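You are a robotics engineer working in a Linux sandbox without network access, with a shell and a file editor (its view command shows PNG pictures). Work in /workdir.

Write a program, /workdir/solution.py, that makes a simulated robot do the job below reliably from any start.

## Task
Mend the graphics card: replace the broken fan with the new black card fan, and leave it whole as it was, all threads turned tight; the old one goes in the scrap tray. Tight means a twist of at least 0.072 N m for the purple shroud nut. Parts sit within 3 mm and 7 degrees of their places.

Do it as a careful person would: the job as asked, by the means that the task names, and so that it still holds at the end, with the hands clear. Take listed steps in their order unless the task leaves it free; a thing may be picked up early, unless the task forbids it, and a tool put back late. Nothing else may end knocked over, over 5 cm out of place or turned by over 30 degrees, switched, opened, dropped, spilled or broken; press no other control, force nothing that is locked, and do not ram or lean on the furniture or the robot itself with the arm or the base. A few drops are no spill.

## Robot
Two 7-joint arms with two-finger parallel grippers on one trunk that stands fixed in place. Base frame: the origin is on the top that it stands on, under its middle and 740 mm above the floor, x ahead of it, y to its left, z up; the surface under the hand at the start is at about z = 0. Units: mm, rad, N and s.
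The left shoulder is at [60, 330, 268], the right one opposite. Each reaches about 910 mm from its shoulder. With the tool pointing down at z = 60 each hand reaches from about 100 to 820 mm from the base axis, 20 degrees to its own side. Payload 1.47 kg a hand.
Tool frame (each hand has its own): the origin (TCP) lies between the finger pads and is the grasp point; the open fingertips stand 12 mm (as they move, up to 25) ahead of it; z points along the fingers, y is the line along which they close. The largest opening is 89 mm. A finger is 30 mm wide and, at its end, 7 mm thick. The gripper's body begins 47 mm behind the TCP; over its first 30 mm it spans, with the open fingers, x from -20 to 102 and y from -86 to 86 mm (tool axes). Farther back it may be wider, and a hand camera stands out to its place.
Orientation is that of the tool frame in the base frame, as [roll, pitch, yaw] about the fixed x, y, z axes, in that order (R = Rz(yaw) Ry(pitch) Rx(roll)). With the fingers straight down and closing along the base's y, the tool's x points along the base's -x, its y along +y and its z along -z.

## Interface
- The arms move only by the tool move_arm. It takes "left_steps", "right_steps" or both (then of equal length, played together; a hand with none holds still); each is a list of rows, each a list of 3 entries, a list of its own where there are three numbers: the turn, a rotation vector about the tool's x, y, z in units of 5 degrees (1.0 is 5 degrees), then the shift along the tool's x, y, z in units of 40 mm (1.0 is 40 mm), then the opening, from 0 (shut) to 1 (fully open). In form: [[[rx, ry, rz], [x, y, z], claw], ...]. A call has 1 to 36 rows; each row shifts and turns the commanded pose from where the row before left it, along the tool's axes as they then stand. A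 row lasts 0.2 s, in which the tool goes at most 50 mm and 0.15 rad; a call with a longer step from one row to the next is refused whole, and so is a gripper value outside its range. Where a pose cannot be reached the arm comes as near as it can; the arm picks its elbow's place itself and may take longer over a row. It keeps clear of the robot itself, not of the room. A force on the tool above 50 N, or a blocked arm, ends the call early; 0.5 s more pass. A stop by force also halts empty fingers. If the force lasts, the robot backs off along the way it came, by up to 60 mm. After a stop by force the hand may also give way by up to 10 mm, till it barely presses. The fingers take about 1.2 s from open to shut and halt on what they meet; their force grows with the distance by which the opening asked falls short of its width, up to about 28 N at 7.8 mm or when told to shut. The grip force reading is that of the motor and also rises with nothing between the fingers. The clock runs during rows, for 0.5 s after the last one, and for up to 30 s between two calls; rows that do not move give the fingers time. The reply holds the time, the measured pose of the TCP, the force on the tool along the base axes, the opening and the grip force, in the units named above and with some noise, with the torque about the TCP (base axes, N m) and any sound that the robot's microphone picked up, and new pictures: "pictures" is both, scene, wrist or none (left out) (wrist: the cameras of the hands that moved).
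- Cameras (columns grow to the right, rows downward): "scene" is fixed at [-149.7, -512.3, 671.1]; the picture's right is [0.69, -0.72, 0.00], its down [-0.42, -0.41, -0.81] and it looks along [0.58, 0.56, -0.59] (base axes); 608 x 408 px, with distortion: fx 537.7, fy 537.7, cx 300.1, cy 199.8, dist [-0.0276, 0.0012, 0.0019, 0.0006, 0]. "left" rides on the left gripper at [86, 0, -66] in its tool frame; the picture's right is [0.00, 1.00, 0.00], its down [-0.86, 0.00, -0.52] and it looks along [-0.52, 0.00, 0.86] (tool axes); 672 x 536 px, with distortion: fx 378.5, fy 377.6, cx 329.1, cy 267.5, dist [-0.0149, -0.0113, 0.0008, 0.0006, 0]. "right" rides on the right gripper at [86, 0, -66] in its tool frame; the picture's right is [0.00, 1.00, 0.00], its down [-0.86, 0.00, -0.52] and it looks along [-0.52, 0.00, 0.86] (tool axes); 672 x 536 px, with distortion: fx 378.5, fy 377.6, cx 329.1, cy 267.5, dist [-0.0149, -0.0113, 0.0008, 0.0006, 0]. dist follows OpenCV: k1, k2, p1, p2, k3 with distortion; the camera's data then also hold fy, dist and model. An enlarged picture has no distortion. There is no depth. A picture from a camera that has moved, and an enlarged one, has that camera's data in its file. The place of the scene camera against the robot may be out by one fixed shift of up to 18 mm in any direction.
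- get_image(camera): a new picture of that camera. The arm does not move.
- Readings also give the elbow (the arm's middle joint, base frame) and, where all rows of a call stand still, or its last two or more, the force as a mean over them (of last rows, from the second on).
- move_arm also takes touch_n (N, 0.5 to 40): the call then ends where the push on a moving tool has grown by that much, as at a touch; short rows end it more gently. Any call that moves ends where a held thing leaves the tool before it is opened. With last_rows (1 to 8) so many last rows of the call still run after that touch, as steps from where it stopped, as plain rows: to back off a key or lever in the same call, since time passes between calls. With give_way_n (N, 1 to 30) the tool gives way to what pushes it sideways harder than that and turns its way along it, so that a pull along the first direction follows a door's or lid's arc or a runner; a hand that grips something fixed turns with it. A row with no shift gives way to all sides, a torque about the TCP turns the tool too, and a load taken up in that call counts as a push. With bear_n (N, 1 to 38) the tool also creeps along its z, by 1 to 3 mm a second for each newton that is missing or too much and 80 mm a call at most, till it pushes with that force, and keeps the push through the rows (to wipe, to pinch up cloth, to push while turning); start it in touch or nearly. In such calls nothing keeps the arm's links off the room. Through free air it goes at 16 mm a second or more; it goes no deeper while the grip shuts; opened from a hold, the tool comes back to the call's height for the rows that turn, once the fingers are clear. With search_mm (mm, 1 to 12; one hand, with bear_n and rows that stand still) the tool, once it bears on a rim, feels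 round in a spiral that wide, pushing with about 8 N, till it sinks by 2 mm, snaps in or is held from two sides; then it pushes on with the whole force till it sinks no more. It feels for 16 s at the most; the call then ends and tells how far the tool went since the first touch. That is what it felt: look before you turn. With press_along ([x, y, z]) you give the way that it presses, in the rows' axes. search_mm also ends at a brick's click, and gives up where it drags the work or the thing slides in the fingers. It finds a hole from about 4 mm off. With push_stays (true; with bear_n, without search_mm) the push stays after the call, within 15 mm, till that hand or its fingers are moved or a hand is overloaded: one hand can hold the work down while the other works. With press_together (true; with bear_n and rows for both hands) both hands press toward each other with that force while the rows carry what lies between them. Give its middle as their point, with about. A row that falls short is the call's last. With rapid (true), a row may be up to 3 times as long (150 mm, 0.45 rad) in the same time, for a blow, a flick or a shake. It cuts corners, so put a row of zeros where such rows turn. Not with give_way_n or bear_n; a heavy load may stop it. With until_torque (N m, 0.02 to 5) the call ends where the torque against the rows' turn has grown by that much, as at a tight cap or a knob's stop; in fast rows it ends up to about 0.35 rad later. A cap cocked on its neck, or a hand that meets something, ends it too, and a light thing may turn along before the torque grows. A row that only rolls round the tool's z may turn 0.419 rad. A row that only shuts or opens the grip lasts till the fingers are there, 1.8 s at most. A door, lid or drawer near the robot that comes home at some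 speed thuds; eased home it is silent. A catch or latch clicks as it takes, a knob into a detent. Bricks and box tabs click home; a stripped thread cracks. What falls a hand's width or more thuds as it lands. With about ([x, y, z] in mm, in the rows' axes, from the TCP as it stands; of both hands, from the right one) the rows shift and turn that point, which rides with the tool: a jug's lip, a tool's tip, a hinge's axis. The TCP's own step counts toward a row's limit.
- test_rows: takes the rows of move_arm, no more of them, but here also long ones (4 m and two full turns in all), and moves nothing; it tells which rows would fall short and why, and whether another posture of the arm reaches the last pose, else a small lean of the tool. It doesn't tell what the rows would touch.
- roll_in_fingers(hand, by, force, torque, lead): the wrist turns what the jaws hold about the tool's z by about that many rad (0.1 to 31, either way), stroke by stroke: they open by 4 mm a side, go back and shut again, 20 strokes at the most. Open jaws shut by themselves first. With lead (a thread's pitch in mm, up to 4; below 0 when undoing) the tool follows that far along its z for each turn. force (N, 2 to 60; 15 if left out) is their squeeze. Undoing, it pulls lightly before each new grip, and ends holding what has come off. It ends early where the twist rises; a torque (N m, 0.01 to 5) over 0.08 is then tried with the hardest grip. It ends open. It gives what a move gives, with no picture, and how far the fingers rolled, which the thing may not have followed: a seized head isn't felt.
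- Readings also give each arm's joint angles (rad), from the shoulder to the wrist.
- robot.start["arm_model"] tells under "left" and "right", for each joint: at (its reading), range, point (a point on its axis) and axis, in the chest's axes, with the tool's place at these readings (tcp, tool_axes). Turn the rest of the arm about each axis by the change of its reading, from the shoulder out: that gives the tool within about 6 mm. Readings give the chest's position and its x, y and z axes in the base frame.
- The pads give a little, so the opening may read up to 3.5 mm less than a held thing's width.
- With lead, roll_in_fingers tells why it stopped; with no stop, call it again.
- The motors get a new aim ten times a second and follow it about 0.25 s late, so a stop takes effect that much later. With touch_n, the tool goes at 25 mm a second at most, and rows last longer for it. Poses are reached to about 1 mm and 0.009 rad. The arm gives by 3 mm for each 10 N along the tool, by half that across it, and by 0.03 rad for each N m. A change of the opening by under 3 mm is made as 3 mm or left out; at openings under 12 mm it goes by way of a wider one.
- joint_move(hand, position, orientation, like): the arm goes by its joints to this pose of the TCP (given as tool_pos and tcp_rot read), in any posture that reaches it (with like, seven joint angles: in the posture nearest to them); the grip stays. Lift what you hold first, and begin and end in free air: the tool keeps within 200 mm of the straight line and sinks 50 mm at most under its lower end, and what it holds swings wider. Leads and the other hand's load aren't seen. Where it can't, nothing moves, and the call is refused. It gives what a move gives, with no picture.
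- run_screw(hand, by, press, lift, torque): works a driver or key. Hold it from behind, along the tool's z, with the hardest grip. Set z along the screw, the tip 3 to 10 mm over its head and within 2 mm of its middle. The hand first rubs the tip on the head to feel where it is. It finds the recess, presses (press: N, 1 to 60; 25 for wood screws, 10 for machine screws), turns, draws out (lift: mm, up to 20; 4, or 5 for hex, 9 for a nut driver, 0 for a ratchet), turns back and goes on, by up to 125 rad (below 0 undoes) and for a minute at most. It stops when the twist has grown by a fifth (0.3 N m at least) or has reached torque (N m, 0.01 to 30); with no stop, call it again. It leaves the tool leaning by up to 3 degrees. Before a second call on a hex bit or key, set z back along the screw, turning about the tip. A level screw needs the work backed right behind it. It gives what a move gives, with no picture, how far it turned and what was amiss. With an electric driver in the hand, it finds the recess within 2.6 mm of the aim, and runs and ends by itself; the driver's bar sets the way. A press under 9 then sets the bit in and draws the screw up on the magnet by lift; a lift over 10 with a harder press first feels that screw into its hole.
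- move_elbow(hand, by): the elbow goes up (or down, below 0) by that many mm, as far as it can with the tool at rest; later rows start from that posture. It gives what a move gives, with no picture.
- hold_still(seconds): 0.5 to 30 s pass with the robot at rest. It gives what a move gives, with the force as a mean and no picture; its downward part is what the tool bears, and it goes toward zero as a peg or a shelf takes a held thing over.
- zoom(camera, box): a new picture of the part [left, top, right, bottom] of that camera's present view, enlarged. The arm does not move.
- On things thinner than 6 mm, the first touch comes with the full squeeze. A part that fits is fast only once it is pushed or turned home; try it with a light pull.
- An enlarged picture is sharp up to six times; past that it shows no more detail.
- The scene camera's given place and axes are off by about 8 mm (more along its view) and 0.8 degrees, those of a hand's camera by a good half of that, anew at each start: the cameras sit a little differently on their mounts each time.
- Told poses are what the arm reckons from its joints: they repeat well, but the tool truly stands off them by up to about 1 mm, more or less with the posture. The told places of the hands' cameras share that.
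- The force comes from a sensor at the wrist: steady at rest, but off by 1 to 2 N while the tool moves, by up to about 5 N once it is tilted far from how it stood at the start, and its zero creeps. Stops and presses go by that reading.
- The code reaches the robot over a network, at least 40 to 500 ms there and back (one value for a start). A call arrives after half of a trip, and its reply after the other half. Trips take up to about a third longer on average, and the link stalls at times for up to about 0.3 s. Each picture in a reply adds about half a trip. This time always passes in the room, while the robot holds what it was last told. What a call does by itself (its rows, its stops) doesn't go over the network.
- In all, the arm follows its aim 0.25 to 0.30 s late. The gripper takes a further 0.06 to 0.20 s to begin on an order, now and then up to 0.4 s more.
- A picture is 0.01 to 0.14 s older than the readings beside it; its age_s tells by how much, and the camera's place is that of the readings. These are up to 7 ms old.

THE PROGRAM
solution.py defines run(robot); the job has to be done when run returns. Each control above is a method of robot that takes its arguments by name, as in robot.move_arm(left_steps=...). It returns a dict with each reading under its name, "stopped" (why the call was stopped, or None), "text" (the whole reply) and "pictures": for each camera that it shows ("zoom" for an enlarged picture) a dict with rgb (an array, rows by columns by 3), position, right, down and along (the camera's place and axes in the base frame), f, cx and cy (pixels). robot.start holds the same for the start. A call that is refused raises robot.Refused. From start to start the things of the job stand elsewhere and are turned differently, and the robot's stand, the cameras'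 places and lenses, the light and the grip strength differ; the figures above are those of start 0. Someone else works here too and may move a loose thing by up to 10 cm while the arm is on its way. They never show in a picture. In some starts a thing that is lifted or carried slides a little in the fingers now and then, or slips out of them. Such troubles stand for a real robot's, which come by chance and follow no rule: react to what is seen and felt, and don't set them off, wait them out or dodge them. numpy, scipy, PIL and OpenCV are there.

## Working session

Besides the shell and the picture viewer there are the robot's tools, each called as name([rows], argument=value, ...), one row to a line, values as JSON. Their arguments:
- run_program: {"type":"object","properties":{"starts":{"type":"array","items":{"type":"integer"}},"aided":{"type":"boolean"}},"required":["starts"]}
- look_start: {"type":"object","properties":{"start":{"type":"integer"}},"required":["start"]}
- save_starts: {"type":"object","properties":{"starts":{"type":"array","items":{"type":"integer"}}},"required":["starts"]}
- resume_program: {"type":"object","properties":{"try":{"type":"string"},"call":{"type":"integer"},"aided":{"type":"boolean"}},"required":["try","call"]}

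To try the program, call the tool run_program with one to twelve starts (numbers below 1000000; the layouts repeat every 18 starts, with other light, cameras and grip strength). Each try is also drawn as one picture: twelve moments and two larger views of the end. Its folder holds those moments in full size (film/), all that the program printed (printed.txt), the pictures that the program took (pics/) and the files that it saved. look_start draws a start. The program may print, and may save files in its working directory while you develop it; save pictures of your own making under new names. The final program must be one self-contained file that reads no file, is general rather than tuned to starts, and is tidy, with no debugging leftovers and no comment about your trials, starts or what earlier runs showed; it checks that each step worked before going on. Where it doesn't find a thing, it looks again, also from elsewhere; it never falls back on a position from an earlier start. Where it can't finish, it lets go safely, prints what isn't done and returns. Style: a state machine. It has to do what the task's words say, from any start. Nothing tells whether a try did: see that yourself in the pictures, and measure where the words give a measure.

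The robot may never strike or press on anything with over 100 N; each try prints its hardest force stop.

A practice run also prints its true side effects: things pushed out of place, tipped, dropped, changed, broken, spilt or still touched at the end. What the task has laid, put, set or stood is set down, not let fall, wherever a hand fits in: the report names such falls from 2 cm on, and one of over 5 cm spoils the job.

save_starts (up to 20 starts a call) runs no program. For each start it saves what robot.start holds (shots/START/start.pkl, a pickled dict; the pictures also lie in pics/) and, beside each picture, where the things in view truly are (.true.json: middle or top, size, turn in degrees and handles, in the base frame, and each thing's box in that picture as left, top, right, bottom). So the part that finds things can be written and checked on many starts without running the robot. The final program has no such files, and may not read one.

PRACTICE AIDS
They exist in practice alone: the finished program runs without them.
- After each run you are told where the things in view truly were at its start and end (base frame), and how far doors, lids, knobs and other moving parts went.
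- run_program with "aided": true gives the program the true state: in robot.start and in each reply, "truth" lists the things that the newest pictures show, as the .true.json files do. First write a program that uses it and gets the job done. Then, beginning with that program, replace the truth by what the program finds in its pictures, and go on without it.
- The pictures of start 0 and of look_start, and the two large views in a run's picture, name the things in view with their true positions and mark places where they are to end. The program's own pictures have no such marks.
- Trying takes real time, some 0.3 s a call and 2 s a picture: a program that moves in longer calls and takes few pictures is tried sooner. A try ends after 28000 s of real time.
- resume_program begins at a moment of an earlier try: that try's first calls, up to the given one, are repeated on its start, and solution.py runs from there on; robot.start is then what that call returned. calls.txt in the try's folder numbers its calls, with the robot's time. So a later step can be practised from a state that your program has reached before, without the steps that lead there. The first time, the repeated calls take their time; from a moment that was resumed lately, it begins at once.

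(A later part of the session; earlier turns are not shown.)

```bash
cd /workdir && cat src/e_bench.py src/f_hand.py
```

```text
# ---------------------------------------------------------------- the bench

OUTLOOKS = [(300, -100, PI), (330, -330, -PI / 2), (330, -100, 0.0), (280, 60, PI / 2)]
OUTLOOK_HEIGHT = 400.0
CAMERA_DOWN = 0.54
WALL_HEIGHT = 1000.0


class Table:
    """Where the table is bare, and a guess of how high things stand elsewhere: they rise steeply from their near side."""

    STEP = 5.0
    CORNER = np.array([-200.0, -700.0])

    def __init__(self, views):
        self.cells = np.dstack([self.CORNER + self.STEP * np.indices((200, 240)).transpose(1, 2, 0), np.zeros((200, 240))])
        bare = False
        for view in views:
            pixels = view.project(self.cells)
            colours = view.colours(pixels)
            bare |= view.shows(pixels) & (share(warm, colours) < -0.18) & (share(purple, colours) < 0) & (pale(colours) > 0.35)
        self.rooms = self.STEP * ndimage.distance_transform_edt(bare)
        ahead = self.STEP * np.arange(len(bare))[:, None]
        self.heights = 3 * (ahead - np.maximum.accumulate(ahead * bare))
        self.heights[np.flatnonzero(bare.sum(1) > 10)[-1] - 2:] = WALL_HEIGHT

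    def leave_out(self, part):
        """Take a part whose shape is known out of the heights."""
        self.heights[part.distance(self.cells) < 24] = 0

    def block(self, place, radius):
        """Take note that there is no room round a place."""
        self.rooms = np.minimum(self.rooms, np.maximum(length(self.cells[..., :2] - place[:2]) - radius, 0))

    def sample(self, layer, points):
        cells = ((points[..., :2] - self.CORNER) / self.STEP).reshape(-1, 2)
        return ndimage.map_coordinates(layer, cells.T, order=1, mode='nearest').reshape(points.shape[:-1])

    def room(self, points):
        return self.sample(self.rooms, points)

    def height(self, points):
        return np.max([self.sample(self.heights, points + [0, aside, 0]) for aside in (-10, 0, 10)], 0)

    def elbow_room(self, points):
        """How far points lie from anything tall."""
        return self.sample(self.STEP * ndimage.distance_transform_edt(self.heights < 100), points)


class Bench:
    """The robot's hands and eye, and what is known of the table."""

    def __init__(self, robot):
        self.robot, self.reply = robot, robot.start
        self.arm, self.idle = Arm(self, 'right'), Arm(self, 'left')
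        self.mount, self.gains = np.eye(4), None
        self.views, self.rounds, self.table = [], 0, None
        self.lens = robot.start['pictures']['right']
        self.camera = np.linalg.inv(self.arm.pose) @ View(self.lens, self.mount, 1.0).told

    def zoom(self, point, radius):
        """An enlarged view of a point's surroundings."""
        seen = apply(np.linalg.inv(self.arm.pose @ self.camera @ self.mount), point)
        size = np.array(self.lens['rgb'].shape[1::-1])
        half = np.clip(radius * self.lens['f'] / seen[2], 45, size[1] / 2 - 1) * size / size[1]
        middle = np.clip([self.lens['cx'], self.lens['cy']] + self.lens['f'] * seen[:2] / seen[2], half, size - half)
        box = np.r_[middle - half, middle + half].round().astype(int).tolist()
        return View(self.robot.zoom(camera='right', box=box)['pictures']['zoom'], self.mount, self.gains)

    def outlooks(self):
        """Go to one place after another to look straight down on the table, each time round to somewhat other places."""
        arm = self.arm
        shift = 45 * min(self.rounds, 1) * np.array([np.cos(2.4 * self.rounds), np.sin(2.4 * self.rounds), 0])
        self.rounds += 1
        for x, y, heading in OUTLOOKS:
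            if arm.spot.z < OUTLOOK_HEIGHT - 1:
                arm.move(arm.spot.at(OUTLOOK_HEIGHT))
            arm.jump(arm.facing([x, y, OUTLOOK_HEIGHT] + shift, heading, CAMERA_DOWN))
            arm.go(FULL_OPENING, rest=2)
            picture = self.robot.get_image(camera='right')['pictures']['right']
            if self.gains is None:
                self.gains = TABLE_COLOUR / np.median(picture['rgb'][:330].reshape(-1, 3), 0)
            yield View(picture, self.mount, self.gains)

    def survey(self):
        self.views = list(self.outlooks())

    def chart(self):
        for view in self.views:
            view.stand(view.told @ self.mount)
        self.table = Table(self.views)

    def calibrate(self, hub):
        """Find how the camera truly sits on the hand, from views of a fan's hub from all round."""
        arm, sights = self.arm, []
        middle = arm.bearing(hub)
        for turn, ahead, aside, above in ((2.3, 0, 0, 150), (2.3, 80, 0, 90), (2.3, 0, 0, 55), (0.8, 0, 70, 70), (0.8, 0, 0, 55),
                                          (-0.8, 0, -70, 70), (-0.8, 0, 0, 55), (-2.3, 0, 0, 55), (-2.3, 0, 0, 150)):
            spot = Spot(*(hub + above * UP), middle + turn)
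            arm.go(spot.shifted(-spot.pose[:3, :2] @ [ahead, aside]), rest=2)
            view = self.zoom(hub, 35 if len(sights) < 2 else 22)
            blobs = spot_hubs(view, hub[2])
            if not blobs:
                continue
            guess = min(blobs, key=lambda blob: length(blob - hub))
            found = fit([view], [HUB], pose_of(guess + HUB_DEPTH * UP), [20, 20, 20, 0, 0, 0])
            if found.support > 0.7:
                sights.append((view, view.project(apply(found.pose, -HUB_DEPTH * UP))))
                self.mount, hub, scatter = solve_mount(sights, hub)
        if len(sights) < 7 or scatter > 0.5:
            raise Setback('the camera could not be calibrated')
        note('mount', self.mount[:3, 3], 'scatter', scatter, len(sights))


def solve_mount(sights, guess):
    def misses(unknown):
        mount, hub, gaps = nudged(np.eye(4), unknown[:6]), guess + [*unknown[6:], 0], []
        for view, pixel in sights:
            view.stand(view.told @ mount)
            gaps.append((view.project(hub) - pixel) * length(hub - view.eye) / view.focal[0])
        return np.r_[np.concatenate(gaps), 0.1 * unknown / scales]

    scales = np.array([6, 6, 6, 0.01, 0.01, 0.01, 10, 10])
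    best = least_squares(misses, np.zeros(8), x_scale=scales)
    return nudged(np.eye(4), best.x[:6]), guess + [*best.x[6:], 0], best.fun[:-8].std()


# ---------------------------------------------------------------- finding, taking and putting parts

TRAVEL_HEIGHT = 105.0
CARRY_CLEARANCE = 66.0
ROBOT_FRONT = 110.0
FARTHEST_STRAY = 400.0
LEANS = (0.0, -0.2, 0.2, -0.35, 0.35, -0.5, 0.5)
IN_HAND = (2, 0.5, 1.5, 0.01, 0.1, 0.02)
GOOD_SUPPORT = 0.55

Grasp = namedtuple('Grasp', 'cost spot clash plain')


def hand_points(gap):
    """Points on the fingers with their linkages, the camera and the wrist, in the tool frame."""
    z, out, side, x = np.meshgrid(np.arange(24, -80, -6.5), np.linspace(0, 1, 4), (1, -1), (1, -1))
    y = side * (gap / 2 + out * np.interp(z, [-47, -10, 10, 24], [52, 24, 13, 8]))
    fingers = np.stack([x * np.interp(z, [-10, 10], [20, 15]), y, z], -1).reshape(-1, 3)
    tips = product((-7.5, 0, 7.5), np.outer(gap / 2 + np.array([0, 4, 8]), (1, -1)).ravel(), [24])
    wrist = product((-50, 50), (-45, 0, 45), (-110, -180, -250, -320))
    return np.array([*fingers, *tips, *wrist, *product((80, 112), (-22, 22), [-48])])


class Hand:
    """Handles loose parts with the working arm."""

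    def __init__(self, bench):
        self.bench, self.arm = bench, bench.arm
        self.parts, self.failed = [], []
        self.held = self.grip = None

    def others(self, part):
        return [other for other in self.parts if other is not part and other is not self.held and not other.lost]

    def clash(self, points, part=None):
        """How deep points lie in what stands on the table, in all, leaving out one part."""
        heights = np.max([self.bench.table.height(points), *(other.height(points) for other in self.others(part))], 0)
        return np.maximum(heights - points[:, 2], 0).sum()

    def route(self, spot, level=TRAVEL_HEIGHT):
        """The lowest way to a spot on which the hand is clear of all that stands on the table."""
        arm, points = self.arm, hand_points(self.arm.gap + 12)
        for level in np.arange(level, OUTLOOK_HEIGHT, 40):
            ends = [end.at(max(level, arm.spot.z, spot.z)) for end in (arm.spot, spot)]
            swept = np.concatenate([apply(Spot(*step).pose, points) for step in np.linspace(*ends, 20)])
            if not self.clash(swept[swept[:, 0] > ROBOT_FRONT]):
                break
        return arm.route(spot, level)

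    def travel(self, spot, gap):
        """Go to a spot with an empty hand, in legs short enough for the elbow not to stray."""
        arm = self.arm
        level = max(step.z for step in self.route(spot))
        way = np.subtract(spot, arm.spot)
        for stop in np.linspace(arm.spot, spot, int(max(length(way[:2]) / 200, abs(way[3]) / 2.4)) + 2)[1:-1]:
            arm.go(gap, *arm.route(Spot(*stop).at(level), level))
            arm.straighten()
        arm.go(gap, *arm.route(spot, level), rest=2)
        arm.straighten()

    # ------------------------------------------------------------ grasps

    def fingers_at(self, kind, pose, lean=0.0, aside=0.0):
        """The spot at which the fingers close along a part's y axis, with the part that far aside of their middle."""
        raised = 15 * abs(np.sin(lean)) + aside * np.sin(lean) - kind.depth
        tips = nudged(nudged(pose, [0, 0, raised, 0, -lean, 0]), [0, 0, 0, PI, 0, 0])
        return self.arm.spot_of(tips @ pose_of([-aside, 0, -kind.reach]))

    def hover(self, kind, spot):
        """The spot straight back from a grasp from which the camera sees the whole part."""
        return spot.shifted(-spot.pose[:3, 2] * (kind.depth - kind.reach + kind.look))

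    def choose_grasp(self, part, turns=None, leans=LEANS, asides=None):
        """The plainest grasp that is within reach and keeps the hand clear of other things, or None."""
        arm, kind, options, points = self.arm, part.kind, [], hand_points(part.kind.gap)
        for turn, lean, aside in product(turns or np.arange(0, 6.2, kind.period or PI / 12), leans, asides or kind.asides):
            spot = self.fingers_at(kind, nudged(part.pose, [0, 0, 0, 0, 0, turn]), lean, aside)
            if arm.roll(spot) < WRIST_RANGE and lean * aside <= 0:
                clash = self.clash(apply(spot.pose, points), part)
                tried = sum(length(np.subtract(spot, other) * [1, 1, 1, 20, 50, 50]) < 6 for other in self.failed)
                cost = 3 * clash + 100 * tried + arm.cramp(spot) + 100 * abs(lean) + abs(aside) + arm.roll(spot)
                options.append(Grasp(cost, spot, clash, not lean and not aside))
        for grasp in sorted(options)[:60]:
            over = self.hover(kind, grasp.spot)
            if not self.clash(apply(over.pose, points)) and arm.reaches(*self.route(over), grasp.spot):
                return grasp
        return None

    def reach_down(self, spot, part):
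        """Lower the open fingers round a part. They may meet what it lies on a little early."""
        arm = self.arm
        if arm.move(spot, stride=5, touch_n=4, rest=1):
            if length(arm.place - spot.place) > 3:
                raise Setback(f'the fingers met something by the {part.name}')
            arm.go(arm.spot.shifted(UP))

    def take(self, part, grasp):
        if grasp is None:
            raise Setback(f'the {part.name} is out of reach')
        if self.arm.spot != self.hover(part.kind, grasp.spot):
            self.travel(self.hover(part.kind, grasp.spot), part.kind.gap)
        self.failed.append(grasp.spot)
        self.reach_down(grasp.spot, part)
        self.arm.go(0, rest=1)
        self.hold(part)
        self.failed.pop()

    def hold(self, part):
        """Take note of the part between the shut fingers, which centre it and square it up."""
        arm = self.arm
        if not part.kind.widths[0] < arm.opening < part.kind.widths[1]:
            raise Setback(f'the fingers missed the {part.name}')
        part.face(arm.spot.heading)
        grip = np.linalg.inv(arm.pose) @ part.pose
        self.held, self.grip = part, pose_of(grip[:3, 3] * [1, 0, 1])
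        self.grip[:3, :3] = Rotation.from_euler('xy', [PI, np.arctan2(-grip[2, 0], grip[0, 0])]).as_matrix()
        note('grip', grip[:3, 3], 'opening', arm.opening, 'spot', np.array(arm.spot))

    # ------------------------------------------------------------ finding

    def could_be(self, part, view, pose):
        """Whether what a view shows at a pose is neither another part of this kind nor a picture on something tall."""
        place = pose[:3, 3]
        others = [view.locate(view.project(other.place), place[2])[0] for other in self.others(part) if other.kind is part.kind]
        return all(length(other - place) > 9 for other in others) and self.bench.table.height(place) < 60

    def guesses(self, part, views):
        """Rough poses of a part in two views: where both agree, else where each alone puts it."""
        spotted = [[pose for pose in part.kind.spot(view, part.place[2]) if self.could_be(part, view, pose)][:4] for view in views]
        agreed = []
        for pair in product(*spotted):
            place, gap = cross_sight(views, [pose[:3, 3] for pose in pair])
            if gap < 0.3 * max(part.kind.half) + 1 and part.kind.freedom[2] and 0 < place[2] < 90:
                agreed += [pose_of(place - pose[:3, 3]) @ pose for pose in pair]
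        return agreed or sum(spotted, [])

    def make_out(self, part, views):
        """The best fit of a part to two views: as it should lie, and failing that, as it may lie after a fall."""
        kind, guesses = part.kind, self.guesses(part, views)
        fits = [fit(views, kind.shapes, pose, kind.freedom, kind.slack) for pose in [*guesses, part.pose]]
        if max(found.support for found in fits) < 0.9:
            fits += [fit(views, kind.shapes, kind.tumbled(pose, turn), kind.freedom, kind.slack) for pose, turn in product(guesses, kind.falls)]
        fits = [found for found in fits if self.could_be(part, views[1], found.pose) and 0 < found.pose[2, 3] + 3 < 90]
        best = max(fits, key=lambda found: found.support, default=Fit(part.pose, 0))
        return fit(views, kind.shapes, best.pose, kind.freedom, kind.slack) if best.support else best

    def examine(self, part):
        """Go over where a part was last seen and look at it from two sides; tells whether it is there."""
        arm, kind = self.arm, part.kind
        for _ in range(3):
            grasp, views = self.choose_grasp(part), []
            if grasp is None:
                return False
            over = self.hover(kind, grasp.spot)
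            besides = [*sorted((over.spun(0.8), over.spun(-0.8)), key=arm.roll), over.shifted(60 * UP)]
            beside = next((spot for spot in besides if not self.clash(apply(spot.pose, hand_points(kind.gap)))), over)
            for spot in (beside, over):
                self.travel(spot, kind.gap)
                views.append(self.bench.zoom(part.place, 1.3 * max(kind.half) + 15 + 25 * part.lost))
            pose, support = self.make_out(part, views)
            note('sight', part.name, pose[:3, 3], 'off', (pose - part.pose)[:3, 3], 'tilt', tilt_of(pose), 'support', support)
            if support < GOOD_SUPPORT:
                return False
            before, was_lost = part.pose, part.lost
            part.seen_at(pose)
            if not was_lost and length(part.place - before[:3, 3]) < 8:
                return True
        return False

    def search(self, part):
        """Look down on the table from all round, closely where a part was last, and examine what may be it."""
        bench, kind, last = self.bench, part.kind, levelled(part.pose, part.kind.height)
        tiles = last[:3, 3] + list(product((-110, 0, 110), (-110, 0, 110), [0]))
        for whole in bench.outlooks():
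            views = [*(bench.zoom(tile, 60 + 1.2 * max(kind.half)) for tile in tiles if whole.shows(whole.project(tile))), whole]
            leads = [pose for view in views for pose in kind.spot(view, kind.height) if self.could_be(part, view, pose)]
            tried = []
            for lead in sorted(leads, key=lambda pose: length((pose - last)[:3, 3])):
                if length((lead - last)[:2, 3]) < FARTHEST_STRAY and all(length(lead[:3, 3] - place) > 20 for place in tried):
                    note('lead', part.name, lead[:3, 3])
                    tried.append(lead[:3, 3])
                    part.pose, part.lost = turned_to(lead, yaw_of(last), kind.period), True
                    if self.examine(part):
                        return True
        part.pose, part.lost = last, True
        return False

    def find(self, part):
        """End over a part with its pose known."""
        if (part.lost or not self.examine(part)) and not self.search(part):
            raise Setback(f'the {part.name} was not found')

    # ------------------------------------------------------------ carrying

    def check_hold(self):
        part = self.held
        part.pose = self.arm.pose @ self.grip
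        if self.arm.opening < part.kind.widths[0] - 1 or 'left the tool' in (self.bench.reply['stopped'] or ''):
            self.held, part.lost = None, True
            raise Setback(f'the {part.name} slipped out of the fingers')

    def check_grip(self):
        """Look how the held part sits in the fingers."""
        part = self.held
        pose, support = fit([self.bench.zoom(part.place, 1.2 * max(part.kind.half) + 7)], part.kind.held_shapes, part.pose, IN_HAND)
        change = np.linalg.inv(part.pose) @ pose
        note('slid', part.name, change[:3, 3], Rotation.from_matrix(change[:3, :3]).as_rotvec(), 'support', support)
        if support < GOOD_SUPPORT:
            raise Setback(f'the {part.name} has shifted in the fingers')
        part.pose, self.grip = pose, np.linalg.inv(self.arm.pose) @ pose

    def spot_for(self, goal):
        """The spot that brings the held part to a pose."""
        return self.arm.spot_of(goal @ np.linalg.inv(self.grip))

    def route_for(self, goal):
        """The way that takes the held part over all other parts to above a pose."""
        kind, spot = self.held.kind, self.spot_for(goal)
        feet = apply(self.grip, kind.corners - kind.height * UP)
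        level = CARRY_CLEARANCE + max(end.z - apply(end.pose, feet)[:, 2].min() for end in (self.arm.spot, spot))
        return self.route(spot.at(level), level)

    def can_put(self, goal):
        return self.arm.reaches(*self.route_for(goal), self.spot_for(goal))

    def carry(self, goal):
        """Bring the held part over a pose."""
        arm = self.arm
        try:
            arm.go(arm.spot.at(max(self.route_for(goal)[-1].z, arm.spot.z)), stride=10)
            arm.go(*self.route_for(goal), stride=18, rest=2)
        finally:
            self.check_hold()

    def lower(self, goal, slow=6.0):
        """Lower the held part to a pose, slowly at the end; tells how far above it the part came to rest."""
        arm, spot = self.arm, self.spot_for(goal)
        arm.move(spot.at(arm.spot.z))
        self.check_hold()
        stopped = arm.move(spot.at(spot.z + slow), stride=5, touch_n=4)
        self.check_hold()
        if not stopped:
            arm.move(spot.at(spot.z - 6), stride=1.5, touch_n=2.5, rest=2)
            self.check_hold()
        note('lowered', self.held.place - goal[:3, 3], arm.force)
        return self.held.place[2] - goal[2, 3]

    def set_down(self, goal):
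        self.carry(goal)
        if self.lower(goal) > 8:
            raise Setback(f'something is in the way of the {self.held.name}')
        self.release()

    def insert(self, goal, slow, tolerance):
        """Lower the held part into its seat, feel round for it if the part rests on the rim, and let go."""
        arm = self.arm
        if self.lower(goal, slow) > tolerance:
            spot = arm.spot
            arm.move(spot, bear_n=6, search_mm=3, press_along=(-UP @ spot.pose[:3, :3]).tolist())
            self.check_hold()
            note('felt', self.held.place - goal[:3, 3], arm.force, self.bench.reply['stopped'])
            if self.held.place[2] - goal[2, 3] > tolerance:
                raise Setback(f'the {self.held.name} does not go into its place')
            arm.go(spot.at(arm.spot.z))
            self.check_hold()
        self.release()

    def release(self):
        part, self.held = self.held, None
        part.pose = levelled(part.pose, part.place[2])
        self.arm.go(part.kind.gap, rest=1)
        self.rise()

    def rise(self):
        self.arm.move(self.arm.spot.at(max(TRAVEL_HEIGHT, self.arm.spot.z)), stride=20, rest=2)
```

```bash
cd /workdir && cat src/g_job.py dev/common.py dev/e_drop.py dev/e_stop.py dev/mk.sh tmp/ed.py
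```

```text
# ---------------------------------------------------------------- the job

STROKE = 4.59
ROLL_PER_ROW = 0.418
PITCH = 0.7
THREAD_LENGTH = 4.1
STROKES_PER_THREAD = int(np.ceil(THREAD_LENGTH / PITCH * 2 * PI / STROKE))
TWIST_WANTED, TWIST_ENOUGH = 0.13, 0.1
TIPPING = 1.1
IDLE_SPOT = ([-95.0, 720.0, OUTLOOK_HEIGHT], 1.95)
MOST_VISITS = 12
STEPS = ['take the nuts off', 'take the shroud off', 'put the broken fan in the scrap tray',
         'seat the new fan', 'put the shroud back', 'turn the nuts tight']


class Repair:
    """The state machine. Each state looks at how things are, does its step and gives the next state."""

    def __init__(self, robot):
        self.bench = Bench(robot)
        self.arm, self.hand = self.bench.arm, Hand(self.bench)
        self.fixture = self.tray = self.shroud = self.old_fan = self.new_fan = None
        self.nuts, self.turn, self.steps_done = [], 0, 0

    def run(self, state):
        visits = Counter()
        while state and visits[state, self.turn] < MOST_VISITS:
            visits[state, self.turn] += 1
            try:
                checkpoint(self, state)
                state = state()
            except (Setback, self.bench.robot.Refused) as setback:
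                print(f'{state.__name__}: {setback}')
                self.recover()
        self.arm.move(self.arm.spot.at(max(self.arm.spot.z, 250)))
        print('Not done: ' + ', '.join(STEPS[self.steps_done:]) if state else 'The card is mended.')

    def recover(self):
        """Put down what the hand holds and get clear."""
        arm, hand = self.arm, self.hand
        for _ in range(3):
            try:
                if hand.held:
                    self.park()
            except (Setback, self.bench.robot.Refused) as setback:
                print(f'recover: {setback}')
                self.bench.table.block(arm.place, 30)
        if hand.held:
            arm.move(arm.spot.at(0), stride=3, touch_n=3)
            hand.held = None
        arm.move(max(arm.gap, arm.opening + 8, NUT.gap))
        hand.rise()

    def step_done(self, state):
        self.steps_done, self.turn = self.steps_done + 1, 0
        return state

    def on_card(self, x, y, z):
        return self.fixture.pose @ pose_of([x, y, z])

    def free_places(self, part):
        """Places on the bare table with room for a part, and its yaw there: the nearest and handiest first."""
        arm, table, kind = self.arm, self.bench.table, part.kind
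        cells, places = table.cells[::3, ::3].reshape(-1, 3), []
        radii = length(cells[:, :2] - arm.base)
        awkward = 3 * np.maximum([140 - table.elbow_room(cells), abs(radii - 400) - 130, 170 - cells[:, 0]], 0).sum(0)
        for yaw in yaw_of(self.fixture.pose) + np.array([0, PI / 2] if kind is SHROUD else [0]):
            points = cells[:, None] + np.outer(np.linspace(-1, 1, 7), rotation(yaw * UP)[:, 1] * (kind.half[1] - kind.half[0]))
            rooms = np.min([table.room(points), *(other.distance(points) for other in self.hand.others(part))], 0).min(1) - kind.half[0]
            costs = length(cells - part.place) + 5 * np.maximum(38 - rooms, 0) + awkward
            fits = (rooms > 22) & (radii > 235) & (cells[:, 0] > ROBOT_FRONT)
            places += [(cost, x, y, yaw) for cost, (x, y, _) in zip(costs[fits], cells[fits])]
        return sorted(places)[:250]

    def park(self, tipping=0.0):
        """Set the held part down on the table. To tip it, the fingers lean toward the arm's base or to a side."""
        arm, hand, kind, options = self.arm, self.hand, self.hand.held.kind, []
        for (cost, x, y, yaw), turn in product(self.free_places(hand.held), (-2.6, -1.9, 1.9, 2.6) if tipping else [0]):
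            goal = turned_to(pose_of([x, y, kind.height + 2.5 * tipping], yaw), arm.bearing([x, y]) + turn, kind.period)
            goal = kind.tumbled(goal, [0, -tipping, 0])
            if not hand.clash(apply(hand.spot_for(goal).pose, hand_points(kind.gap + 12))):
                options.append((cost + 2 * max(step.z for step in hand.route_for(goal)), goal))
        goal = next((goal for _, goal in sorted(options, key=lambda option: option[0]) if hand.can_put(goal)), None)
        if goal is None:
            raise Setback('there is no room on the table')
        note('park', hand.held.name, goal[:3, 3], np.array(hand.spot_for(goal)))
        hand.set_down(goal)

    def move_to_table(self, part):
        """Move a part that has just been found to the bare table. A nut that has fallen over is tipped toward upright."""
        hand = self.hand
        if part.kind is NUT and part.slope > 0.7:
            grasp = hand.choose_grasp(part, turns=None if part.slope > 2.6 else (0, -0.27, 0.27), leans=[0], asides=[-9])
            if grasp and not grasp.clash:
                hand.take(part, grasp)
                return self.park(TIPPING)
        hand.take(part, hand.choose_grasp(part))
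        self.park()

    def take_plainly(self, part):
        """Take a part that has just been found, squarely from the table. Failing that, only move it to an easier place."""
        grasp = self.hand.choose_grasp(part)
        if part.stands_on_table and grasp and grasp.plain:
            self.hand.take(part, grasp)
        else:
            self.move_to_table(part)
        return self.hand.held is not None

    def measure_card(self):
        """Fit the open card's standoffs, seen from two sides."""
        arm, card, views = self.arm, self.fixture, []
        middle = card.place + 125 * UP
        for turn in (0.7, -0.7):
            heading = yaw_of(turned_to(card.pose, arm.bearing(middle), PI)) + turn
            self.hand.travel(arm.facing(middle, heading), FULL_OPENING)
            views += [self.bench.zoom(self.on_card(0, y, 36)[:3, 3], 38) for y in (STUDS[0][1], STUDS[2][1])]
        found = fit(views, [STANDOFFS], card.pose, [3, 3, 0, 0, 0, 0.03])
        note('card', (found.pose - card.pose)[:3, 3], yaw_of(found.pose), 'support', found.support)
        if found.support < 0.4:
            raise Setback('the card could not be made out')
        card.pose = found.pose

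    def sits_on_stud(self, nut, turn):
        """Look from two sides whether a nut is on its stud. The hand ends over it, turned to begin a stroke."""
        stud, views = self.on_card(*STUDS[self.turn], NUT_TOP + THREAD_LENGTH / 2), []
        spot = self.hand.fingers_at(NUT, pose_of(stud[:3, 3] + 45 * UP, self.arm.bearing(stud[:3, 3])))
        self.hand.travel(spot, NUT.gap)
        views.append(self.bench.zoom(stud[:3, 3] - 5 * UP, 20))
        self.arm.go(spot.spun(turn), swing=ROLL_PER_ROW, rest=2)
        views.append(self.bench.zoom(stud[:3, 3] - 5 * UP, 20))
        found = max((fit(views, [KNURL], guess, [3, 3, 3, 0, 0, 0]) for guess in [stud, *spot_nuts(views[1], stud[2, 3])]),
                    key=lambda found: found.support)
        note('on stud', (found.pose - stud)[:3, 3] + THREAD_LENGTH / 2 * UP, 'support', found.support)
        if found.support < GOOD_SUPPORT or length((found.pose - stud)[:3, 3]) > 7:
            return False
        nut.seen_at(found.pose)
        return True

    def come_to_nut(self, nut):
        """Put the open fingers round the nut that has just been seen on its stud."""
        spot = self.hand.fingers_at(NUT, pose_of([*nut.place[:2], NUT_TOP], self.arm.spot.heading))
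        self.hand.reach_down(spot, nut)
        return spot

    def holds_twist(self, end, unloaded):
        """Turn on in small steps, at most till the fingers slip; tells whether the nut is tight."""
        arm, twists = self.arm, [0.0] * 4
        while len(twists) < 30 and np.mean(twists[-4:]) < TWIST_WANTED:
            arm.go(end._replace(heading=arm.spot.heading - 0.05), rest=2)
            twists.append(arm.read('moment')[2] - unloaded)
        note('twist', unloaded, np.array(twists[4:]), arm.opening)
        return np.convolve(twists, np.ones(4) / 4).max() > TWIST_ENOUGH

    # ------------------------------------------------------------ the states

    def clear_view(self):
        idle = self.bench.idle
        idle.go(idle.spot.at(OUTLOOK_HEIGHT))
        idle.jump(idle.facing(*IDLE_SPOT))
        return self.find_card

    def find_card(self):
        bench = self.bench
        bench.survey()
        cards = [card for view in bench.views for card in spot_cards(view)]
        if not cards:
            raise Setback('the card was not found')
        card = min(cards, key=lambda card: sum(length((card - other)[:3, 3]) for other in cards))
        bench.calibrate(apply(card, [0, SEAT_Y, FAN_TOP - HUB_DEPTH]))
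        bench.chart()
        cards = [other for view in bench.views for other in spot_cards(view)]
        card = min(cards + [card], key=lambda other: sum(length((other - each)[:3, 3]) for each in cards))
        self.fixture = Part('card', FIXTURE, card)
        return self.find_parts

    def find_parts(self):
        bench = self.bench
        trays = [tray for view in bench.views for tray in spot_trays(view, TRAY.height)]
        fans = [fan for view in bench.views for fan in spot_red_hubs(view, BLACK_FAN.height) if self.fixture.distance(fan[:3, 3])]
        if not trays or not fans:
            bench.survey()
            raise Setback('the tray or the spare fan was not found')
        fan = max(fans, key=lambda fan: sum(length((fan - other)[:3, 3]) < 8 for other in fans))
        self.tray, self.new_fan = Part('scrap tray', TRAY, trays[0]), Part('new fan', BLACK_FAN, fan)
        self.shroud = Part('shroud', SHROUD, self.on_card(0, 0, PLATE_TOP))
        self.old_fan = Part('broken fan', BROKEN_FAN, self.on_card(0, -SEAT_Y, FAN_TOP))
        self.nuts = [Part('nut', NUT, self.on_card(x, y, NUT_TOP)) for x, y in STUDS]
        good_fan = Part('good fan', BLACK_FAN, self.on_card(0, SEAT_Y, FAN_TOP))
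        self.hand.parts = [self.fixture, self.tray, self.new_fan, self.shroud, self.old_fan, good_fan, *self.nuts]
        bench.chart()
        for part in (self.fixture, self.tray, self.new_fan):
            bench.table.leave_out(part)
        note('card', self.fixture.place, yaw_of(self.fixture.pose), 'tray', self.tray.place, 'fan', self.new_fan.place)
        return self.undo_nut

    def undo_nut(self):
        arm, nut = self.arm, self.nuts[self.turn]
        if not self.sits_on_stud(nut, -STROKE / 2):
            return self.check_nut_parked
        first = self.come_to_nut(nut)
        for stroke in range(STROKES_PER_THREAD + 4):
            start = first.at(first.z + min(stroke * PITCH * STROKE / (2 * PI), THREAD_LENGTH))
            end = start.spun(STROKE)
            arm.go(start, rest=2)
            unloaded = arm.force[2]
            arm.go(0, end, end, swing=ROLL_PER_ROW)
            if stroke >= STROKES_PER_THREAD - 1:
                arm.go(end.at(end.z + 2.3), rest=3)
                note('tug', stroke, arm.force[2] - unloaded, arm.opening)
                if arm.force[2] - unloaded > -0.9:
                    nut.pose = pose_of(arm.place - (first.z - NUT_TOP) * UP)
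                    self.hand.hold(nut)
                    self.park()
                    return self.check_nut_parked
                arm.go(end)
            arm.go(NUT.gap - 2, start, swing=ROLL_PER_ROW)
        raise Setback('a nut does not come off')

    def check_nut_parked(self):
        nut = self.nuts[self.turn]
        self.hand.find(nut)
        if not nut.stands_on_table:
            self.move_to_table(nut)
            return self.check_nut_parked
        self.turn += 1
        return self.undo_nut if self.turn < len(STUDS) else self.step_done(self.lift_shroud)

    def lift_shroud(self):
        self.hand.find(self.shroud)
        if self.shroud.stands_on_table:
            return self.step_done(self.scrap_fan)
        self.move_to_table(self.shroud)
        return self.lift_shroud

    def scrap_fan(self):
        hand, fan = self.hand, self.old_fan
        hand.find(self.tray)
        hand.find(fan)
        inside = apply(np.linalg.inv(self.tray.pose), fan.place)
        if (abs(inside[:2]) < 35).all() and inside[2] < -5:
            return self.step_done(self.seat_fan)
        hand.take(fan, hand.choose_grasp(fan))
        middle = turned_to(levelled(self.tray.pose, TRAY_FLOOR + fan.kind.height), self.arm.bearing(self.tray.place), PI / 2)
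        for tilt, turn in product((0, 0.2, -0.2, 0.35, -0.35), (0, PI / 2, -PI / 2, PI)):
            goal = nudged(nudged(middle, [0, 0, fan.kind.half[0] * abs(tilt), 0, 0, turn]), [0, 0, 0, 0, tilt, 0])
            if hand.can_put(goal):
                hand.set_down(goal)
                return self.scrap_fan
        raise Setback('the scrap tray is out of reach')

    def seat_fan(self):
        hand, fan = self.hand, self.new_fan
        self.measure_card()
        hand.find(fan)
        seat = self.on_card(0, -SEAT_Y, FAN_TOP)
        note('miss', fan.miss(seat))
        if fan.miss(seat) < 1.6:
            return self.step_done(self.fit_shroud)
        if not self.take_plainly(fan):
            return self.seat_fan
        goal = turned_to(nudged(seat, [0, 0, 0, 0, 0, PI / 2]), self.arm.bearing(seat[:3, 3]), PI)
        hand.carry(goal)
        hand.check_grip()
        hand.insert(disturbed(goal, 'fan'), 6, 1.2)
        return self.seat_fan

    def fit_shroud(self):
        hand, shroud = self.hand, self.shroud
        hand.find(shroud)
        goal = self.on_card(0, 0, PLATE_TOP)
        note('miss', shroud.miss(goal))
        if shroud.miss(goal) < 3.5:
            return self.step_done(self.start_nut)
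        if not self.take_plainly(shroud):
            return self.fit_shroud
        goal = nudged(goal, [0, 0, 0, 0, 0, shroud.turned])
        hand.carry(goal)
        hand.check_grip()
        hand.insert(disturbed(goal, 'shroud'), 15, 2.0)
        return self.fit_shroud

    def start_nut(self):
        arm, hand, nut = self.arm, self.hand, self.nuts[self.turn]
        hand.find(nut)
        if not self.take_plainly(nut):
            return self.start_nut
        stud = self.on_card(*STUDS[self.turn], STUD_TOP)
        heading = arm.bearing(stud[:3, 3])
        hand.carry(pose_of([*stud[:2, 3], NUT_TOP + THREAD_LENGTH], heading))
        hand.check_grip()
        found = fit([self.bench.zoom(stud[:3, 3] - 4 * UP, 12)], [STUD], stud, [2, 2, 0, 0, 0, 0], 2.0)
        note('stud', (found.pose - stud)[:3, 3], found.support)
        stud = found.pose if found.support > 0.35 else stud
        hand.insert(disturbed(pose_of([*stud[:2, 3], NUT_TOP + THREAD_LENGTH], heading), 'nut'), 9, 2.0)
        return self.tighten_nut

    def tighten_nut(self):
        arm, nut = self.arm, self.nuts[self.turn]
        if not self.sits_on_stud(nut, STROKE / 2):
            return self.start_nut
        home = self.come_to_nut(nut)
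        start, end = home.at(home.z + 1), home.spun(-STROKE)
        unloaded = []
        for stroke in range(STROKES_PER_THREAD + 4):
            arm.go(start, swing=ROLL_PER_ROW, rest=2)
            unloaded.append(arm.read('moment')[2])
            arm.go(0, rest=1)
            stopped = arm.move(end, swing=0.2, until_torque=0.05)
            stopped and note('stroke', stroke, arm.spot.heading - start.heading, arm.read('moment'), arm.force, arm.opening)
            tight = stopped and self.holds_twist(end, np.mean(unloaded))
            arm.go(NUT.gap - 2, end._replace(heading=arm.spot.heading))
            if tight:
                self.hand.rise()
                return self.check_nut_home
        raise Setback('a nut does not get tight')

    def check_nut_home(self):
        nut = self.nuts[self.turn]
        if not self.sits_on_stud(nut, STROKE / 2) or nut.place[2] > NUT_TOP + 2:
            return self.tighten_nut
        self.turn += 1
        return self.start_nut if self.turn < len(STUDS) else self.step_done(None)


def run(robot):
    repair = Repair(robot)
    repair.run(repair.clear_view)
import pickle, os, sys, traceback, copyreg, io, zlib
np.set_printoptions(precision=2, suppress=True, linewidth=220)
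LOG = open('log.txt', 'w')
TRACE = open('trace.txt', 'w')
DEV = {'calls': 0}
RESUME = None
def note(*items):
    def show(item):
        if isinstance(item, np.ndarray): return '[' + ' '.join('%.2f' % x for x in item.ravel()) + ']'
        return '%.3f' % item if isinstance(item, (float, np.floating)) else str(item)
    print('  ', DEV['calls'], *map(show, items), file=LOG, flush=True)
def disturbed(goal, what):
    return goal
class Spy:
    def __init__(self, robot):
        self.__dict__.update(real=robot, start=robot.start, Refused=robot.Refused)
    def __getattr__(self, name):
        def call(**kw):
            DEV['calls'] += 1
            r = getattr(self.real, name)(**kw)
            if r.get('stopped') and (not any(k in kw for k in ('touch_n', 'until_torque')) or 'left the' in r['stopped']): note('STOP', r['stopped'][:110], r.get('right_tool_pos'))
            if r.get('pictures'): DEV['pic'] = DEV.get('pic', 0) + 1
            if 'right_elbow' in r and name != 'zoom': _print(DEV['calls'], name, r['clock'], r['right_tool_pos'], r['right_joint angles'], r['right_elbow'], r['right_opening'], r.get('right_mean force', r['right_contact_force']), r['right_moment'], file=TRACE, flush=True)
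            for l in r['text'].split('\n'):
                if 'sound' in l: note('SOUND', l)
            return r
        return call
class Saver(pickle.Pickler):
    def persistent_id(self, o):
        if isinstance(o, Spy): return 'ROBOT'
        if isinstance(o, type) and globals().get(getattr(o, '__name__', '')) is o: return o.__name__
        if isinstance(o, Kind): return [k for k, v in globals().items() if v is o][0]
        if isinstance(o, View): return 'NONE'
class Loader(pickle.Unpickler):
    def persistent_load(self, k): return DEV['robot'] if k == 'ROBOT' else None if k == 'NONE' else globals().get(k)
def checkpoint(repair, state):
    print(f'== {state.__name__} turn {repair.turn} call {DEV["calls"]} t {repair.bench.reply["clock"]}', file=LOG, flush=True)
    b = repair.bench; lens = b.lens; b.lens = dict(lens, rgb=np.zeros_like(lens['rgb'])); reply = b.reply; b.reply = None
    f = io.BytesIO(); Saver(f).dump((repair, state.__name__)); b.lens, b.reply = lens, reply
    open(f'cp{DEV["calls"]}.pkl', 'wb').write(zlib.compress(f.getvalue(), 1))
def restore(robot, path):
    DEV['robot'] = robot; DEV['calls'] = int(os.path.basename(path)[2:-4])
    repair, name = Loader(io.BytesIO(zlib.decompress(open(path, 'rb').read()))).load()
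    repair.bench.reply = robot.start; repair.bench.views = []
    if hasattr(repair, 'card'):
        r, h, b = repair, repair.hand, repair.bench
        r.fixture = Part('card', FIXTURE, r.__dict__.pop('card')); h.failed = []; b.rounds = 1
        h.parts = [r.fixture] + [p for p in h.parts if p.name != 'stud']
        for p in h.parts: p.slope = 0.0
        for p in (r.fixture, r.tray): b.table.leave_out(p)
        b.table.heights[np.flatnonzero((b.table.rooms > 0).sum(1) > 10)[-1] - 2:] = WALL_HEIGHT
        if r.arm.spot[4]: r.arm.spot = Spot.of(r.arm.aim, r.arm.spot.heading)
    return repair, getattr(repair, name)
_print = print
def print(*a, **k):
    _print(*a, **k)
    if 'file' not in k: _print('!!', DEV['calls'], *a, file=LOG, flush=True)
_run = run
def run(robot):
    try:
        if RESUME:
            repair, state = restore(Spy(robot), RESUME); repair.run(state)
        else: _run(Spy(robot))
    except Exception as e:
        traceback.print_exc(file=LOG); print('EXCEPTION', repr(e)[:200])
    LOG.close()
FITS = []
_view_init = View.__init__
def _tagged(self, picture, mount, gains):
    _view_init(self, picture, mount, gains); self.tag = DEV.get('pic', 0); DEV['cal'] = (mount, gains)
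View.__init__ = _tagged
_fit = fit
def fit(views, shapes, pose, freedom, reach=3.0):
    found = _fit(views, shapes, pose, freedom, reach)
    names = [[k for k, v in globals().items() if v is s][0] for s in shapes]
    with open('fits.pkl', 'ab') as f: pickle.dump(dict(call=DEV['calls'], pics=[v.tag for v in views], cal=DEV['cal'], shapes=names, pose=pose, freedom=freedom, reach=reach, found=found.pose, support=found.support, by=sys._getframe(1).f_code.co_name, up=sys._getframe(2).f_code.co_name), f)
    return found
_carry, _cp = Hand.carry, checkpoint
def checkpoint(repair, state):
    _cp(repair, state); DEV['phase'] = repair.steps_done
def carry(self, goal):
    arm, part = self.arm, self.held
    rng = DEV.setdefault('rng', np.random.default_rng(int(abs(self.bench.mount[:3, 3]).sum() * 1e6)))
    key, done = (self.parts.index(part), DEV['phase']), DEV.setdefault('done', set())
    if key not in done:
        done.add(key)
        if rng.random() < (0.5 if part.kind is NUT else 0.9):
            arm.go(arm.spot.at(max(self.route_for(goal)[-1].z, arm.spot.z)), stride=10)
            path = arm.plan(self.route_for(goal), 18, 0.13)[:30]
            n = rng.integers(0, len(path)); path += path[-1:] * 3
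            part_path = path[:n] + [(s, arm.opening + 10) for s, _ in path[n:n + 3]]
            self.bench.reply = arm.robot.move_arm(**arm.rows(part_path)); arm.spot, arm.aim = part_path[-1][0], part_path[-1][0].pose
            if self.bench.reply['stopped']: arm.adopt(arm.spot.heading)
            note('DROP', part.name, arm.place)
            arm.gap = arm.opening; arm.move(arm.opening + 4, rest=3); arm.move(0, rest=2)
            self.check_hold()
    _carry(self, goal)
Hand.carry = carry
_p2 = print
def print(*a, **k):
    if 'file' not in k and 'slipped' in str(a[0]): return _print('!!', DEV['calls'], *a, file=LOG, flush=True)
    _p2(*a, **k)
class Stop(Exception): pass
_checkpoint = checkpoint
def checkpoint(repair, state):
    _checkpoint(repair, state)
    key = (repair.steps_done, repair.turn)
    if DEV.setdefault('key', key) != key: raise Stop
# usage: mk.sh [experiment|-] [try call]
cd /workdir; cat src/[a-g]_*.py dev/common.py > solution.py
[ -n "$1" ] && [ "$1" != - ] && cat dev/$1.py >> solution.py
[ -n "$2" ] && echo "RESUME = '/workdir/runs/$2/cp$3.pkl'" >> solution.py
python -m py_compile solution.py
def sub(f,a,b):
    f='/workdir/'+f; s=open(f).read(); assert s.count(a)==1,(f,a,s.count(a)); open(f,'w').write(s.replace(a,b))
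def between(f,a,b,new):
    f='/workdir/'+f; s=open(f).read(); assert s.count(a)==1,(f,a,s.count(a)); i=s.index(a); j=s.index(b,i+len(a)); open(f,'w').write(s[:i]+new+s[j:])
A,B,C,D,E,F,G=['src/'+n+'.py' for n in 'a_head b_arm c_see d_parts e_bench f_hand g_job'.split()]
```

```bash
cd /workdir && cat tmp/lg.sh tmp/cp.py; cat tmp/lib.py; ls runs | tail -12; grep -v "^ *[0-9]* \(slid\|lowered\|grip\|elbow\)" runs/035_start200/log.txt | cut -c1-170 | tail -60
```

```text
grep -v '^ *File\|^    [a-z~^]\|^     \|Traceback\|Stop' /workdir/runs/$1/log.txt | cut -c1-190
import glob,os,sys,pickle,zlib,io
from PIL import Image
for f in sorted(glob.glob('/workdir/src/[a-g]_*.py')): exec(open(f).read())
np.set_printoptions(precision=2,suppress=True,linewidth=200)
def note(*a): pass
class Loader(pickle.Unpickler):
    def persistent_load(self,k): return None if k in('ROBOT','NONE') else globals()[k]
def cp(run,call=None):
    f=f'/workdir/runs/{run}/cp{call}.pkl' if call is not None else glob.glob(f'/workdir/runs/{run}/cp*.pkl')[0]
    return Loader(io.BytesIO(zlib.decompress(open(f,'rb').read()))).load()[0]
import pickle,json,glob,sys
from PIL import Image
for f in ('a_head','b_arm','c_see','d_parts'): exec(open(f'/workdir/src/{f}.py').read())
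np.set_printoptions(precision=2,suppress=True,linewidth=200)
def load(p):
    d=json.load(open(p+'.json')); d['rgb']=np.array(Image.open(p+'.png').convert('RGB')); return d
def draw(view,items,k=1,crop=None):
    im=np.clip(view.rgb*150,0,255).astype(np.uint8); im=cv2.resize(im,None,fx=k,fy=k,interpolation=cv2.INTER_CUBIC)
    for shape,pose in items:
        for u in view.project(apply(pose,shape.edges(apply(np.linalg.inv(pose),view.eye))[:,0])):
            cv2.circle(im,tuple(int(round(a)) for a in (u+.5)*k-.5),1,(0,255,0),-1)
    return im
def sheet(ims,cols,out='/workdir/tmp/a.png',scale=1):
    h=max(i.shape[0] for i in ims); w=max(i.shape[1] for i in ims)
    W=np.zeros((h*-(-len(ims)//cols),w*cols,3),np.uint8)
    for k,i in enumerate(ims): W[k//cols*h:k//cols*h+i.shape[0],k%cols*w:k%cols*w+i.shape[1]]=i
    if scale!=1: W=cv2.resize(W,None,fx=scale,fy=scale,interpolation=cv2.INTER_AREA)
    Image.fromarray(W).save(out)
import zlib,io,os
def cal_of(run):
    class Any:
        def __init__(s,*a,**k): pass
    class Ld(pickle.Unpickler):
        def persistent_load(s,k): return None if k in('ROBOT','NONE') else globals().get(k,Any)
    f=max(glob.glob(f'/workdir/runs/{run}/cp*.pkl'),key=lambda p:int(os.path.basename(p)[2:-4]))
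    r,_=Ld(io.BytesIO(zlib.decompress(open(f,'rb').read()))).load(); return r.bench.mount,r.bench.gains
def pics_of(run): return sorted((p[:-4] for p in glob.glob(f'/workdir/runs/{run}/pics/*.png') if not os.path.basename(p).startswith('000')),key=lambda p:int(os.path.basename(p).split('_')[0]))
def fits_of(run):
    f=open(f'/workdir/runs/{run}/fits.pkl','rb'); out=[]; P=pics_of(run)
    while 1:
        try: r=pickle.load(f)
        except EOFError: return out
        r['files']=[P[k-1] for k in r['pics']]; r['run']=run; out.append(r)
def views_of(r): return [View(load(p),*r['cal']) for p in r['files']]
def shapes_of(r): return [globals()[n] for n in r['shapes']]
def rv(p): return Rotation.from_matrix(p[:3,:3]).as_rotvec()
031_start131
032_start135
033_start132
034_start135
035_start198
035_start199
035_start200
035_start201
035_start202
035_start203
035_start204
035_start205
   259 sight shroud [281.28 -161.59 25.78] off [-2.64 1.90 15.78] tilt 0.027 support 0.919
   264 sight shroud [281.39 -161.74 25.60] off [0.11 -0.15 -0.18] tilt 0.028 support 0.942
   269 park shroud [325.00 -310.00 10.00] [325.00 -309.92 36.32 1.57 -0.00 0.00]
== lift_shroud turn 0 call 276 t 632.9
   283 sight shroud [326.28 -311.37 10.28] off [0.62 -0.90 -0.21] tilt 0.028 support 0.938
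== scrap_fan turn 0 call 283 t 642.4
   294 sight scrap tray [214.06 229.84 24.00] off [-0.99 3.05 0.00] tilt 0.000 support 1.000
   300 sight broken fan [229.87 -36.50 41.72] off [-0.31 -2.27 -0.28] tilt 0.003 support 1.000
!! 304 scrap_fan: the scrap tray is out of reach
   305 park broken fan [325.00 -415.00 12.00] [324.76 -415.00 27.28 -0.00 -0.00 -0.00]
== scrap_fan turn 0 call 314 t 707.5
   324 sight scrap tray [214.29 229.78 24.00] off [0.23 -0.07 0.00] tilt 0.000 support 1.000
   328 STOP stopped in row 7 (right hand): the arm was blocked; the commanded pose is now the measured one [292.5, -226.1, 213.1]
!! 328 scrap_fan: stopped in row 7 (right hand): the arm was blocked; the commanded pose is now the measured one
== scrap_fan turn 0 call 330 t 737.7
   337 sight scrap tray [214.32 229.74 24.00] off [0.04 -0.03 0.00] tilt 0.000 support 1.000
   350 sight broken fan [325.35 -416.22 11.21] off [0.32 -0.87 -0.52] tilt 0.003 support 1.000
!! 354 scrap_fan: the scrap tray is out of reach
   355 park broken fan [325.00 -415.00 12.00] [324.91 -415.00 27.49 -0.00 0.00 0.00]
== scrap_fan turn 0 call 364 t 800.0
   377 sight scrap tray [214.34 229.80 24.00] off [0.01 0.06 0.00] tilt 0.000 support 1.000
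   381 STOP stopped in row 7 (right hand): the arm was blocked; the commanded pose is now the measured one [293.8, -229.3, 214.5]
!! 381 scrap_fan: stopped in row 7 (right hand): the arm was blocked; the commanded pose is now the measured one
== scrap_fan turn 0 call 383 t 835.5
   390 sight scrap tray [214.41 229.77 24.00] off [0.07 -0.03 0.00] tilt 0.000 support 1.000
   403 sight broken fan [325.23 -415.58 11.82] off [-0.02 -0.51 0.82] tilt 0.005 support 1.000
!! 407 scrap_fan: the scrap tray is out of reach
   408 park broken fan [325.00 -415.00 12.00] [325.42 -415.00 27.68 -0.00 0.00 0.00]
== scrap_fan turn 0 call 417 t 899.2
   430 sight scrap tray [214.45 229.70 24.00] off [0.04 -0.07 0.00] tilt 0.000 support 1.000
   434 STOP stopped in row 7 (right hand): the arm was blocked; the commanded pose is now the measured one [291.0, -222.6, 213.7]
!! 434 scrap_fan: stopped in row 7 (right hand): the arm was blocked; the commanded pose is now the measured one
== scrap_fan turn 0 call 436 t 932.7
   445 sight scrap tray [214.50 229.68 24.00] off [0.05 -0.02 0.00] tilt 0.000 support 1.000
   457 sight broken fan [325.19 -415.23 11.66] off [-0.33 -0.41 -0.16] tilt 0.002 support 1.000
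!! 461 scrap_fan: the scrap tray is out of reach
   462 park broken fan [325.00 -415.00 12.00] [325.32 -415.00 27.34 -0.00 0.00 0.00]
== scrap_fan turn 0 call 471 t 997.7
   484 sight scrap tray [214.28 229.80 24.00] off [-0.21 0.12 0.00] tilt 0.000 support 1.000
   488 STOP stopped in row 7 (right hand): the arm was blocked; the commanded pose is now the measured one [292.2, -224.7, 213.0]
!! 488 scrap_fan: stopped in row 7 (right hand): the arm was blocked; the commanded pose is now the measured one
== scrap_fan turn 0 call 490 t 1029.3
   499 sight scrap tray [214.42 229.70 24.00] off [0.14 -0.10 0.00] tilt 0.000 support 1.000
   511 sight broken fan [325.20 -415.47 11.65] off [0.21 -0.26 0.09] tilt 0.003 support 1.000
!! 515 scrap_fan: the scrap tray is out of reach
   516 park broken fan [325.00 -415.00 12.00] [324.82 -415.00 27.25 -0.00 -0.00 -0.00]
== scrap_fan turn 0 call 525 t 1092.6
   538 sight scrap tray [214.22 229.79 24.00] off [-0.20 0.08 0.00] tilt 0.000 support 1.000
   542 STOP stopped in row 7 (right hand): the arm was blocked; the commanded pose is now the measured one [293.8, -229.7, 212.7]
!! 542 scrap_fan: stopped in row 7 (right hand): the arm was blocked; the commanded pose is now the measured one
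== scrap_fan turn 0 call 544 t 1125.5
   551 sight scrap tray [214.20 229.68 24.00] off [-0.02 -0.10 0.00] tilt 0.000 support 1.000
   564 sight broken fan [325.04 -415.28 10.89] off [-0.47 -0.23 -0.56] tilt 0.007 support 1.000
!! 568 scrap_fan: the scrap tray is out of reach
   569 park broken fan [325.00 -415.00 12.00] [325.06 -415.00 27.51 -0.00 -0.00 -0.00]
== scrap_fan turn 0 call 578 t 1187.8
   591 sight scrap tray [214.43 229.73 24.00] off [0.23 0.05 0.00] tilt 0.000 support 1.000
   595 STOP stopped in row 7 (right hand): the arm was blocked (forearm on something outside); the commanded pose is now t [295.9, -239.7, 213.1]
!! 595 scrap_fan: stopped in row 7 (right hand): the arm was blocked (forearm on something outside); the commanded pose is now the measured one
!! 598 Not done: put the broken fan in the scrap tray, seat the new fan, put the shroud back, turn the nuts tight
```

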